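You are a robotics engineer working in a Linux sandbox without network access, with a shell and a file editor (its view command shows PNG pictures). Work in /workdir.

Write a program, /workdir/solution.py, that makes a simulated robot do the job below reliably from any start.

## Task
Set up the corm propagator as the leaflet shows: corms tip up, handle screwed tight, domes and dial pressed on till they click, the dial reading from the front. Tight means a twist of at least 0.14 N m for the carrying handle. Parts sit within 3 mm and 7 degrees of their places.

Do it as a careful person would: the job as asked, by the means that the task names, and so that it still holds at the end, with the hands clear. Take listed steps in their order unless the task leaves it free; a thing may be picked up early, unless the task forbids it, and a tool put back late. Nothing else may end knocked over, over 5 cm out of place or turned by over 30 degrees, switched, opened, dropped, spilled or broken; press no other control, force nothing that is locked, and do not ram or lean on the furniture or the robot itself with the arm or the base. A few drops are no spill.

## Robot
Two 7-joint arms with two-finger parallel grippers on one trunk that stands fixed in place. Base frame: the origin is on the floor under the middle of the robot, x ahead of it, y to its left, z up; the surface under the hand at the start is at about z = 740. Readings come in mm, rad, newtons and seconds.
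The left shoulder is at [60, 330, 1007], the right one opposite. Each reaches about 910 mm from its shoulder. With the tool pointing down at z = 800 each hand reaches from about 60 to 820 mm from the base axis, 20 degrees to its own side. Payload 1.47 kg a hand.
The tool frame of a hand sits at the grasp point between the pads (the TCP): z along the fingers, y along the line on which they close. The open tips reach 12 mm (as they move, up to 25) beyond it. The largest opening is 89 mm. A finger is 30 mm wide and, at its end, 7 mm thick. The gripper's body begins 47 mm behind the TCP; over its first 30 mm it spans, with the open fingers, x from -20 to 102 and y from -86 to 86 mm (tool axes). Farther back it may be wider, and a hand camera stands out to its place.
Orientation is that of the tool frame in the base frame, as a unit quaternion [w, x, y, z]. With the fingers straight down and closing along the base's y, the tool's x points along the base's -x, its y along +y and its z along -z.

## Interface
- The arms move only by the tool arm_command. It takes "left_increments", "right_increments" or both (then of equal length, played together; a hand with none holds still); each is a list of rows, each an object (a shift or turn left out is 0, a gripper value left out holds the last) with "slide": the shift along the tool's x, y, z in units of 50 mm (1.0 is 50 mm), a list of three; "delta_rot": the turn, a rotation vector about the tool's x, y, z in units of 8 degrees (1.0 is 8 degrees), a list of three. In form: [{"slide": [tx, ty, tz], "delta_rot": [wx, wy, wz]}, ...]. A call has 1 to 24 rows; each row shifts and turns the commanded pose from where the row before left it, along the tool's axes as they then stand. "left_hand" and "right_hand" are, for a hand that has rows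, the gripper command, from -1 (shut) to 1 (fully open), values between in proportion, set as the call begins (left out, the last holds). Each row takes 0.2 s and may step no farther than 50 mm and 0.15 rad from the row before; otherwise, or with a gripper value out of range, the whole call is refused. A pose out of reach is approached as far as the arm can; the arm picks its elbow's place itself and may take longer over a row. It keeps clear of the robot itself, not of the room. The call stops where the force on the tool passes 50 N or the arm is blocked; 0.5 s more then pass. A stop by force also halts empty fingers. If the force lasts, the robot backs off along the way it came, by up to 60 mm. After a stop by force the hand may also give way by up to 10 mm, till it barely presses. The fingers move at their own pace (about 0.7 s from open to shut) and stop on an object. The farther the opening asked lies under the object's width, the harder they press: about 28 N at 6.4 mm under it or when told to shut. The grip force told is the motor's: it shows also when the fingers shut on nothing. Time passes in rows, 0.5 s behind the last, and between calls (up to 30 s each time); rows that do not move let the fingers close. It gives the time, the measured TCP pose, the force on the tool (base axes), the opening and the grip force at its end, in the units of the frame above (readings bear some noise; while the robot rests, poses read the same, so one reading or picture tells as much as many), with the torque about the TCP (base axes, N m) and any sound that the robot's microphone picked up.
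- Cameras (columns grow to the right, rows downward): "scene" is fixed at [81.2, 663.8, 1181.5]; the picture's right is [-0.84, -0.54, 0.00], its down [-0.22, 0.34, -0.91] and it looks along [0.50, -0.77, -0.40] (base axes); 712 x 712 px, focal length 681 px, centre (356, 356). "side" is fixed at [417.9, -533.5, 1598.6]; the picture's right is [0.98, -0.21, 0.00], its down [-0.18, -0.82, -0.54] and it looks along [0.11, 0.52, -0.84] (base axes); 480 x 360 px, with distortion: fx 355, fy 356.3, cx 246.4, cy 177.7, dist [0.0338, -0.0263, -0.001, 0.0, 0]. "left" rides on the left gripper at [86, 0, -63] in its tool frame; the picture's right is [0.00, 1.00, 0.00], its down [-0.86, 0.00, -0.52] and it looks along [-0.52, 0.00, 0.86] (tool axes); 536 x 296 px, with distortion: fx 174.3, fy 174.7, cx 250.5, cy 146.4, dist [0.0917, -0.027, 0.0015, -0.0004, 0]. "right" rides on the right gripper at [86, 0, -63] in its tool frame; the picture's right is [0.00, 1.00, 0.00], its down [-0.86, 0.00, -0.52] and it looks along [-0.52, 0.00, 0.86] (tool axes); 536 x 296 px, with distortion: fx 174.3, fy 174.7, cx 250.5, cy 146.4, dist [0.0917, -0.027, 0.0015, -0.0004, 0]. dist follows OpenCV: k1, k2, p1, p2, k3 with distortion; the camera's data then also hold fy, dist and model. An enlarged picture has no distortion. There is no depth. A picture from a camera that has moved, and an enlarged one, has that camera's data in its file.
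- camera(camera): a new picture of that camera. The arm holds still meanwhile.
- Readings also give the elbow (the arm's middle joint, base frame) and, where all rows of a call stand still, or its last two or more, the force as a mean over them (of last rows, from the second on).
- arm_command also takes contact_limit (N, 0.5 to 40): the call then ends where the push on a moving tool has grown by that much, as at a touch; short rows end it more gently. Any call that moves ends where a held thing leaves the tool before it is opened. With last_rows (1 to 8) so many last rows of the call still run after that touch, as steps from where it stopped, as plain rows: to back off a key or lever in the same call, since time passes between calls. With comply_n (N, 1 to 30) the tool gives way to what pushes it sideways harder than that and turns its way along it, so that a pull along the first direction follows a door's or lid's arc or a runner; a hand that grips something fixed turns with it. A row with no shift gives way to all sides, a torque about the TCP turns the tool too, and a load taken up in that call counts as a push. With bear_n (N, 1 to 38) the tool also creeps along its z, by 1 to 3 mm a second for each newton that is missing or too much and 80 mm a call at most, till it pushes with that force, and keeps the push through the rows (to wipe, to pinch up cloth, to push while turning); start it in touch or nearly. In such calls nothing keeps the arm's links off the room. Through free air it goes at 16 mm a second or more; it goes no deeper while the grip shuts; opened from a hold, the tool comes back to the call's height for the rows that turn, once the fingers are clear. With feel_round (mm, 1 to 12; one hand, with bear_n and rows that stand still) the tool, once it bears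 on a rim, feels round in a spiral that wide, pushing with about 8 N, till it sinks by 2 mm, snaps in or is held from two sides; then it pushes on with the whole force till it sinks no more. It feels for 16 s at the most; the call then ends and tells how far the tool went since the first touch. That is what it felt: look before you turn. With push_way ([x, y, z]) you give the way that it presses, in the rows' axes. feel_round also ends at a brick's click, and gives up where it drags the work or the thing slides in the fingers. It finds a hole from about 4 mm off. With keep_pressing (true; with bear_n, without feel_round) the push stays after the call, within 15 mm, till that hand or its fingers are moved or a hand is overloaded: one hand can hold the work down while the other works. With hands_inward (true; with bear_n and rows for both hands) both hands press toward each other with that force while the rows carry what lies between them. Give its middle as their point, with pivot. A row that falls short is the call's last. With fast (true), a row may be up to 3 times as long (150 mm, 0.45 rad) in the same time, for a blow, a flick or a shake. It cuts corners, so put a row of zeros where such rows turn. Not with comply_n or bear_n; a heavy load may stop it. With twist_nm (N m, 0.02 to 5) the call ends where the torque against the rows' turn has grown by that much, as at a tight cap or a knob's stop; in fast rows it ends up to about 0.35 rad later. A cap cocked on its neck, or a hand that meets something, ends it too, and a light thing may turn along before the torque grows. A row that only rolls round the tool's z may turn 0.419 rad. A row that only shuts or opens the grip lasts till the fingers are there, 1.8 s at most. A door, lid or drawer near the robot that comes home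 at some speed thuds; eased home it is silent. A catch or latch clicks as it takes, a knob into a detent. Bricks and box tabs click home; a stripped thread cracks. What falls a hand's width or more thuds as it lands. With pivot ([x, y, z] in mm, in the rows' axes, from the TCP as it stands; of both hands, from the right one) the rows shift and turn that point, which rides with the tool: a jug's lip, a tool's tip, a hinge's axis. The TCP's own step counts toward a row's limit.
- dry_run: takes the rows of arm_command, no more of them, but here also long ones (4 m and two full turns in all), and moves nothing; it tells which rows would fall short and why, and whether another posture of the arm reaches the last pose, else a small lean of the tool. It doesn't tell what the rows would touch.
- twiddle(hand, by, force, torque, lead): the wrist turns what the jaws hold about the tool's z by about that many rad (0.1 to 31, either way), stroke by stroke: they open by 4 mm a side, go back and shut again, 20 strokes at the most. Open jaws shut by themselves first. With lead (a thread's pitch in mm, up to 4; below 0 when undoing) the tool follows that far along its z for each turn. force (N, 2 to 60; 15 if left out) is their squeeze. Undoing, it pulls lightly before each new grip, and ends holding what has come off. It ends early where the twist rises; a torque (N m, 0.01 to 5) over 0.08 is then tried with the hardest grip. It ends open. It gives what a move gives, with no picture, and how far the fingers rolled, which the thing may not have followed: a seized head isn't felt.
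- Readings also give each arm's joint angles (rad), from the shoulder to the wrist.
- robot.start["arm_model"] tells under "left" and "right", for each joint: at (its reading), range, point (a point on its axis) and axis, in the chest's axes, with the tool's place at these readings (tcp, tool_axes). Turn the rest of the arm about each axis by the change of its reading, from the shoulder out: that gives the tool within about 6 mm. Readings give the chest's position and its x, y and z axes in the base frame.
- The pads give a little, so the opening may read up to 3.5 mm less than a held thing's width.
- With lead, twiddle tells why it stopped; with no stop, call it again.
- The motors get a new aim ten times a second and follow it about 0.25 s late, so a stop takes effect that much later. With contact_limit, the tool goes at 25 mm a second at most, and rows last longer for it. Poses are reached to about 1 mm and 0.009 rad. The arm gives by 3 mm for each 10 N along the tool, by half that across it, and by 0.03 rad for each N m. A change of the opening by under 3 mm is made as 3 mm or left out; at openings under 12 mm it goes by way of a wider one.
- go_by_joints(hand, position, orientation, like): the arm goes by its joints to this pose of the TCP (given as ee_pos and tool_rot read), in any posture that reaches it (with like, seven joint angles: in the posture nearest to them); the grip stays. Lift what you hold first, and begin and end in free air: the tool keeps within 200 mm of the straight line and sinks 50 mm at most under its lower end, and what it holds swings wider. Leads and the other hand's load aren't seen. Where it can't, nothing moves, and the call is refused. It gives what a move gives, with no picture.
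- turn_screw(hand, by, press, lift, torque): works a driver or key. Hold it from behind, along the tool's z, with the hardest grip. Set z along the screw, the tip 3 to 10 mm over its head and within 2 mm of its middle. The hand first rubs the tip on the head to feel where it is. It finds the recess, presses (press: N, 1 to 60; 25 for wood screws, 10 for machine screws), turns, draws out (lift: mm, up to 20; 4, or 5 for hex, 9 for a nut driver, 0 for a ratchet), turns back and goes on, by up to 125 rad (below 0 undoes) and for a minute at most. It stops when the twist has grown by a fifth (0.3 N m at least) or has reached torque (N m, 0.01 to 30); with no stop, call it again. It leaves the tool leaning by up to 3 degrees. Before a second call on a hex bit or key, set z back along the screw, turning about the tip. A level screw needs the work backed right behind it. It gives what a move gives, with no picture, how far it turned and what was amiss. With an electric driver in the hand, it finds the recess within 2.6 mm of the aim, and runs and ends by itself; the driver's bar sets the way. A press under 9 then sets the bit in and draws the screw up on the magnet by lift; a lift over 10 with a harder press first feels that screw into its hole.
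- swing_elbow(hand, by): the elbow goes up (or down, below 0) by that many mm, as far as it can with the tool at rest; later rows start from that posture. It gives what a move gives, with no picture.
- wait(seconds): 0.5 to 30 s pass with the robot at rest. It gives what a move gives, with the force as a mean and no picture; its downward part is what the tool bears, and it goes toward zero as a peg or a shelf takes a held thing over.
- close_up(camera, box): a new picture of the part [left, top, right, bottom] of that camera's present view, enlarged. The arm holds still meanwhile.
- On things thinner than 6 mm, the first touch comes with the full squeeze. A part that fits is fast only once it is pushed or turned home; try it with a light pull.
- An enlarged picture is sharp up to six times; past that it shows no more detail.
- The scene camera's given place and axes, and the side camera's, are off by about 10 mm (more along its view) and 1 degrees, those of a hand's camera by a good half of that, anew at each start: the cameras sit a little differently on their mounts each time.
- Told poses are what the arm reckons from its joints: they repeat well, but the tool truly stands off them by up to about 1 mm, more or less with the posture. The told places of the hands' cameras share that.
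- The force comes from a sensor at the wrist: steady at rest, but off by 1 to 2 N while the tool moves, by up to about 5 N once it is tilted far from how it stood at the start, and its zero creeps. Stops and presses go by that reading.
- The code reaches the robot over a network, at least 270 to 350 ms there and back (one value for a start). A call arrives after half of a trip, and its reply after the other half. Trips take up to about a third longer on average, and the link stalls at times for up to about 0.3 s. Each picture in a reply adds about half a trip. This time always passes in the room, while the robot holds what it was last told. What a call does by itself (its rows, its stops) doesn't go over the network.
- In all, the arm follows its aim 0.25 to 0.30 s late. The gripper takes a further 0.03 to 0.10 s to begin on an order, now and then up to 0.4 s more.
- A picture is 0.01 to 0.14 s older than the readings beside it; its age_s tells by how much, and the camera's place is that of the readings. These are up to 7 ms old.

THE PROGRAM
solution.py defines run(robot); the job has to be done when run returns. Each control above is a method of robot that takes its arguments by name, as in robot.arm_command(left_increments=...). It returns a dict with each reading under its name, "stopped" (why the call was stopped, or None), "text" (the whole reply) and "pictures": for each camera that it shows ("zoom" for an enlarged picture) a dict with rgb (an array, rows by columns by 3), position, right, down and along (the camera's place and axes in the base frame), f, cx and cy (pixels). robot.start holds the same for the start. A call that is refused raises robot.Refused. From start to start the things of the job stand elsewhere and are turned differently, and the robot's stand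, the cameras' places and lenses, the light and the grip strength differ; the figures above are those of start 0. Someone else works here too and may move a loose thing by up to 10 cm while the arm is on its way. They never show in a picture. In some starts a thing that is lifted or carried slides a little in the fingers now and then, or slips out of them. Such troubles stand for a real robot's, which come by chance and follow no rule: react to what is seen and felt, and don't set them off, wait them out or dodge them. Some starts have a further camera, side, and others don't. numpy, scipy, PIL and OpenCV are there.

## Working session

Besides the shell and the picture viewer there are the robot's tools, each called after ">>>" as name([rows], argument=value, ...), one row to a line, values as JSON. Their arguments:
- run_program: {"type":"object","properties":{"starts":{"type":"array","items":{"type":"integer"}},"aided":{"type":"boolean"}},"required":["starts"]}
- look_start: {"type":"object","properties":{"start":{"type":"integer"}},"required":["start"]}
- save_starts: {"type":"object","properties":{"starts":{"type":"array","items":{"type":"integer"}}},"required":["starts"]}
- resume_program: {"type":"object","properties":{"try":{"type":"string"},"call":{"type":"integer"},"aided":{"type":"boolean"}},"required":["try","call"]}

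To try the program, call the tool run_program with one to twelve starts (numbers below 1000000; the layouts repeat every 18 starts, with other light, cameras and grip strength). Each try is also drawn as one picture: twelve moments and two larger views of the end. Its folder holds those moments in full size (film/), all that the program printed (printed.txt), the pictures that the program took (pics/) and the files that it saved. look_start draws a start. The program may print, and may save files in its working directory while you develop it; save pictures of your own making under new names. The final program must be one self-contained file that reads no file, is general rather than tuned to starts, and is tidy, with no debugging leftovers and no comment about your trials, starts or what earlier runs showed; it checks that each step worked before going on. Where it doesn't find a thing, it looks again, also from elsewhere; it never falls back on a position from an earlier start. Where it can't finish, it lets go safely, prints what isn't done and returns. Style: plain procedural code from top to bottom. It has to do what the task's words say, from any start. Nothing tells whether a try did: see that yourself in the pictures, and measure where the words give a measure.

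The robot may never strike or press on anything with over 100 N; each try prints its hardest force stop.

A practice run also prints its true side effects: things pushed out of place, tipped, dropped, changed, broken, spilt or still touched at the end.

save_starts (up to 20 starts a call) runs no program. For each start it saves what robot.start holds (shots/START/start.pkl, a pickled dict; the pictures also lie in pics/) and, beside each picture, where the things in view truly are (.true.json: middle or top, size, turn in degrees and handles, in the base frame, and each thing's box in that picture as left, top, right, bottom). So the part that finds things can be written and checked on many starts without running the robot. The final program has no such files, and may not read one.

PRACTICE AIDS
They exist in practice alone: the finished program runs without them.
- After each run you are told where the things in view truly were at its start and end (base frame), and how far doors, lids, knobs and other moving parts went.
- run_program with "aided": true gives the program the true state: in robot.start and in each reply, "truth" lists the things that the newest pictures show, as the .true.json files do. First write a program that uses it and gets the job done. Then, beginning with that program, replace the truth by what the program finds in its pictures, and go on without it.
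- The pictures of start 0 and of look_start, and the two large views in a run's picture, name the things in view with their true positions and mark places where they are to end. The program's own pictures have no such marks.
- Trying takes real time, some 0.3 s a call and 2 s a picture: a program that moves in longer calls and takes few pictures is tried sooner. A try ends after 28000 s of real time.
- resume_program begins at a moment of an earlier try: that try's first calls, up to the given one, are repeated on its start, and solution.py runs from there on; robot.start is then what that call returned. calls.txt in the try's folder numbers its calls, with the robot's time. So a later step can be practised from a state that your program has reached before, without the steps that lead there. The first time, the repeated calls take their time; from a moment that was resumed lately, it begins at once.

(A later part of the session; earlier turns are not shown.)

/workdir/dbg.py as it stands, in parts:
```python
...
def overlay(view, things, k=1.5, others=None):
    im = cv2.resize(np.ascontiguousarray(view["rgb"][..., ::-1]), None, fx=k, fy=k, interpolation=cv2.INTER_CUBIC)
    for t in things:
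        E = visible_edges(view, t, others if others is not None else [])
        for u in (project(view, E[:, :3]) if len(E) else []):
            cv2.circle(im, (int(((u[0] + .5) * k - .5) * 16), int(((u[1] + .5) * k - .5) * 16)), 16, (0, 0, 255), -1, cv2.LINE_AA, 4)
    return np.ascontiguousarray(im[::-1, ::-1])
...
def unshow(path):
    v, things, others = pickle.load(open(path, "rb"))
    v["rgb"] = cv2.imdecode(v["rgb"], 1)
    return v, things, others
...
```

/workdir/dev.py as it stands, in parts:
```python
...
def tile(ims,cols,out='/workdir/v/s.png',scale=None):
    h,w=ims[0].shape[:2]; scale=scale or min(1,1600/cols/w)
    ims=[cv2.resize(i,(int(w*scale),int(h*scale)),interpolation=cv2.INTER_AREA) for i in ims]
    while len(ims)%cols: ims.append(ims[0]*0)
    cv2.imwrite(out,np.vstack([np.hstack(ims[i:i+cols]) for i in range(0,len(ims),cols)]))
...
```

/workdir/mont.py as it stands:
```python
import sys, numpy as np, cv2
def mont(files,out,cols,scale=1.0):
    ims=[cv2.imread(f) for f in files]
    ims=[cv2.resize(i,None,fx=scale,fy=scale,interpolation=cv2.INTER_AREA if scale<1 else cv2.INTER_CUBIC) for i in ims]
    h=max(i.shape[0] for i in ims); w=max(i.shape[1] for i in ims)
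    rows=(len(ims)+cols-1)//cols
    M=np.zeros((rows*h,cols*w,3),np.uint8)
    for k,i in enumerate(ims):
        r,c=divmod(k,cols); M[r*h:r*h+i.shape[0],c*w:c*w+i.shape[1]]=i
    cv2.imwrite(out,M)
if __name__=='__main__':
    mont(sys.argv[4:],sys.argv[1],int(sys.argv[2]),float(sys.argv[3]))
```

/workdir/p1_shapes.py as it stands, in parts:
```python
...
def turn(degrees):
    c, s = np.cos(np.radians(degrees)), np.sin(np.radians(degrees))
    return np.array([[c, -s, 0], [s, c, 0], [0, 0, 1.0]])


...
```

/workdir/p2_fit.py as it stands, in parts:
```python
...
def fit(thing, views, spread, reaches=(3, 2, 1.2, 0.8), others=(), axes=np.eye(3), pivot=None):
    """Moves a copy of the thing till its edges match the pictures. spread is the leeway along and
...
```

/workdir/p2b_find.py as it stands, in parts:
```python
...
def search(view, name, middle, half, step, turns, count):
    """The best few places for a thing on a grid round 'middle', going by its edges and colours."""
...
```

View /workdir/v/s.png

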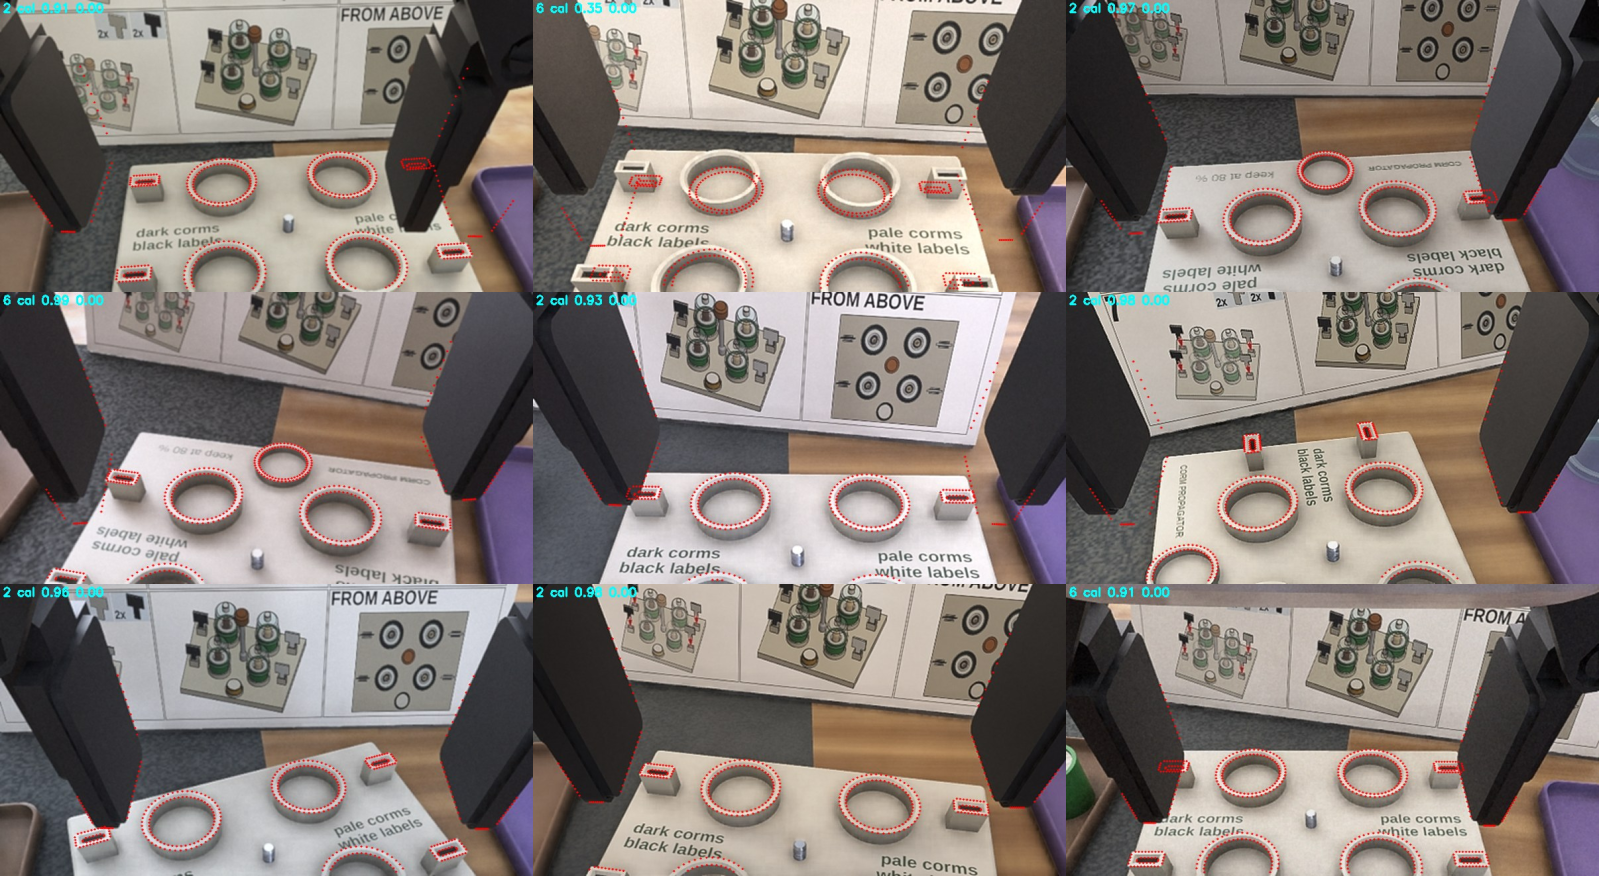

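```bash
cd /workdir; cat > tv.py <<'EOF'
exec(open('/workdir/dev.py').read())
ims=[]
N={4:{'cup':4,'dark corm':2,'pale corm':2},8:{'dome':4,'dial':1,'handle':1,'black label':2,'white label':2}}
for s in (22,23,9,10,11,12,13,14,17):
    for n in (4,8):
        v,(t,),_=unshow(glob.glob(f'runs/021_start{s}/d{n:03d}_*.pkl')[0]); t0=time.time(); out=[]; line_=''
        for name,c in N[n].items():
            f=search(v,name,np.r_[t['p'][:2],744],(150,140),3,[turn(90)],c+2)
            g=[fit(x,[v],(4,4,1,0,0,10*('label' in name)),(3,2,1.5)) for x in f]
            line_+=f" | {name}: "+' '.join('%.2f/%.2f'%(x['score'],x['match'])+(' >' if i==c-1 else '') for i,x in enumerate(g))
            out+=g[:c]
        print(s,line_,'%.1f'%(time.time()-t0))
        ims.append(overlay(v,out,1.5)[:,150:-150])
tile(ims,4)
EOF
python3 tv.py
```

```text
22  | cup: 0.93/0.95 0.87/0.95 0.85/0.97 0.83/0.94 > 0.09/0.43 0.09/0.55 | dark corm: 0.56/0.75 0.43/0.81 > 0.20/0.60 0.18/0.61 | pale corm: 0.47/0.76 0.44/0.85 > 0.41/0.78 0.40/0.84 0.6
22  | dome: 0.70/0.71 0.66/0.66 0.64/0.57 0.62/0.63 > 0.44/0.43 0.39/0.57 | dial: 0.93/0.76 > 0.36/0.70 0.34/0.63 | handle: 0.55/0.61 > 0.28/0.54 0.24/0.49 | black label: 0.11/0.79 0.11/0.69 > 0.09/0.82 0.09/0.76 | white label: 0.47/0.79 0.37/0.81 > 0.24/0.82 0.22/0.65 1.1
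23  | cup: 0.94/0.99 0.91/1.00 0.91/0.98 0.89/0.98 > 0.09/0.44 0.08/0.50 | dark corm: 0.60/0.83 0.60/0.52 > 0.21/0.52 0.10/0.85 | pale corm: 0.48/0.85 0.46/0.91 > 0.42/0.86 0.40/0.69 0.5
23  | dome: 0.69/0.89 0.68/0.83 0.67/0.84 0.67/0.86 > 0.41/0.39 0.32/0.54 | dial: 0.95/0.78 > 0.31/0.47 0.30/0.53 | handle: 0.51/0.88 > 0.22/0.43 0.22/0.27 | black label: 0.28/0.43 0.26/0.66 > 0.20/0.39 0.19/0.63 | white label: 0.41/0.88 0.35/0.78 > 0.21/0.68 0.12/0.63 1.1
9  | cup: 0.95/0.98 0.90/0.95 0.89/1.00 0.88/0.98 > 0.10/0.49 0.10/0.44 | dark corm: 0.49/0.85 0.47/0.62 > 0.12/0.63 0.10/0.89 | pale corm: 0.51/0.89 0.46/0.78 > 0.43/0.85 0.42/0.82 0.5
9  | dome: 0.73/0.88 0.72/0.91 0.68/0.90 0.66/0.90 > 0.45/0.49 0.32/0.53 | dial: 0.97/0.76 > 0.33/0.58 0.32/0.51 | handle: 0.61/0.95 > 0.31/0.44 0.29/0.43 | black label: 0.14/0.88 0.12/0.61 > 0.12/0.60 0.11/0.80 | white label: 0.43/0.80 0.34/0.80 > 0.16/0.68 0.14/0.38 1.1
10  | cup: 0.94/0.99 0.91/0.98 0.86/0.97 0.85/0.97 > 0.11/0.45 0.10/0.54 | dark corm: 0.45/0.54 0.41/0.74 > 0.15/0.62 0.12/0.59 | pale corm: 0.48/0.76 0.43/0.54 > 0.41/0.64 0.40/0.73 0.5
10  | dome: 0.70/0.85 0.67/0.86 0.63/0.87 0.57/0.87 > 0.44/0.67 0.37/0.50 | dial: 0.94/0.79 > 0.32/0.62 0.30/0.72 | handle: 0.72/0.93 > 0.26/0.45 0.23/0.45 | black label: 0.26/0.57 0.19/0.47 > 0.13/0.71 0.12/0.87 | white label: 0.36/0.79 0.25/0.82 > 0.12/0.81 0.12/0.51 1.0
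11  | cup: 0.91/0.97 0.90/0.99 0.86/0.98 0.83/0.99 > 0.09/0.43 0.09/0.46 | dark corm: 0.54/0.67 0.52/0.74 > 0.10/0.92 0.10/0.71 | pale corm: 0.52/0.92 0.48/0.85 > 0.38/0.86 0.38/0.67 0.5
11  | dome: 0.76/0.88 0.75/0.87 0.69/0.85 0.67/0.92 > 0.42/0.45 0.35/0.59 | dial: 0.96/0.79 > 0.34/0.49 0.33/0.59 | handle: 0.61/0.95 > 0.31/0.53 0.29/0.40 | black label: 0.34/0.63 0.28/0.34 > 0.26/0.60 0.16/0.64 | white label: 0.56/0.92 0.46/0.64 > 0.20/0.66 0.17/0.63 0.9
12  | cup: 0.95/0.97 0.94/0.99 0.92/0.99 0.86/0.98 > 0.12/0.57 0.08/0.56 | dark corm: 0.65/0.77 0.48/0.75 > 0.10/0.79 0.09/0.95 | pale corm: 0.48/0.79 0.47/0.95 > 0.40/0.67 0.37/0.86 0.5
12  | dome: 0.76/0.91 0.75/0.88 0.75/0.90 0.74/0.88 > 0.45/0.42 0.34/0.49 | dial: 0.97/0.77 > 0.34/0.48 0.31/0.51 | handle: 0.52/0.90 > 0.29/0.46 0.24/0.38 | black label: 0.19/0.82 0.15/0.79 > 0.11/0.75 0.10/0.78 | white label: 0.42/0.77 0.41/0.75 > 0.19/0.67 0.17/0.50 1.1
13  | cup: 0.94/0.99 0.93/1.00 0.92/0.97 0.89/1.00 > 0.07/0.38 0.07/0.42 | dark corm: 0.65/0.77 0.53/0.73 > 0.12/0.96 0.10/0.82 | pale corm: 0.58/0.96 0.52/0.82 > 0.39/0.88 0.39/0.79 0.5
13  | dome: 0.71/0.93 0.70/0.89 0.69/0.91 0.68/0.82 > 0.43/0.42 0.32/0.50 | dial: 0.97/0.76 > 0.31/0.56 0.29/0.57 | handle: 0.59/0.89 > 0.31/0.52 0.26/0.45 | black label: 0.17/0.77 0.16/0.53 > 0.15/0.84 0.11/0.63 | white label: 0.48/0.75 0.36/0.87 > 0.14/0.77 0.13/0.53 1.1
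14  | cup: 0.88/0.98 0.88/0.98 0.87/0.99 0.86/0.96 > 0.10/0.44 0.10/0.55 | dark corm: 0.52/0.87 0.49/0.71 > 0.22/0.66 0.13/0.89 | pale corm: 0.63/0.89 0.56/0.72 > 0.46/0.84 0.44/0.92 0.5
14  | dome: 0.74/0.91 0.66/0.91 0.65/0.86 0.64/0.92 > 0.37/0.47 0.25/0.53 | dial: 0.94/0.77 > 0.30/0.53 0.28/0.60 | handle: 0.59/0.97 > 0.24/0.40 0.22/0.44 | black label: 0.17/0.53 0.12/0.56 > 0.12/0.39 0.10/0.70 | white label: 0.46/0.70 0.33/0.76 > 0.17/0.51 0.16/0.52 0.9
17  | cup: 0.93/0.99 0.91/0.99 0.89/0.98 0.84/0.96 > 0.11/0.53 0.10/0.45 | dark corm: 0.52/0.78 0.42/0.60 > 0.13/0.61 0.11/0.85 | pale corm: 0.55/0.85 0.47/0.85 > 0.44/0.78 0.41/0.77 0.5
17  | dome: 0.71/0.84 0.69/0.86 0.68/0.88 0.64/0.92 > 0.43/0.47 0.36/0.54 | dial: 0.92/0.80 > 0.33/0.61 0.30/0.57 | handle: 0.58/0.97 > 0.27/0.46 0.27/0.46 | black label: 0.36/0.64 0.27/0.68 > 0.27/0.50 0.22/0.81 | white label: 0.39/0.90 0.37/0.85 > 0.19/0.65 0.11/0.64 1.0
```

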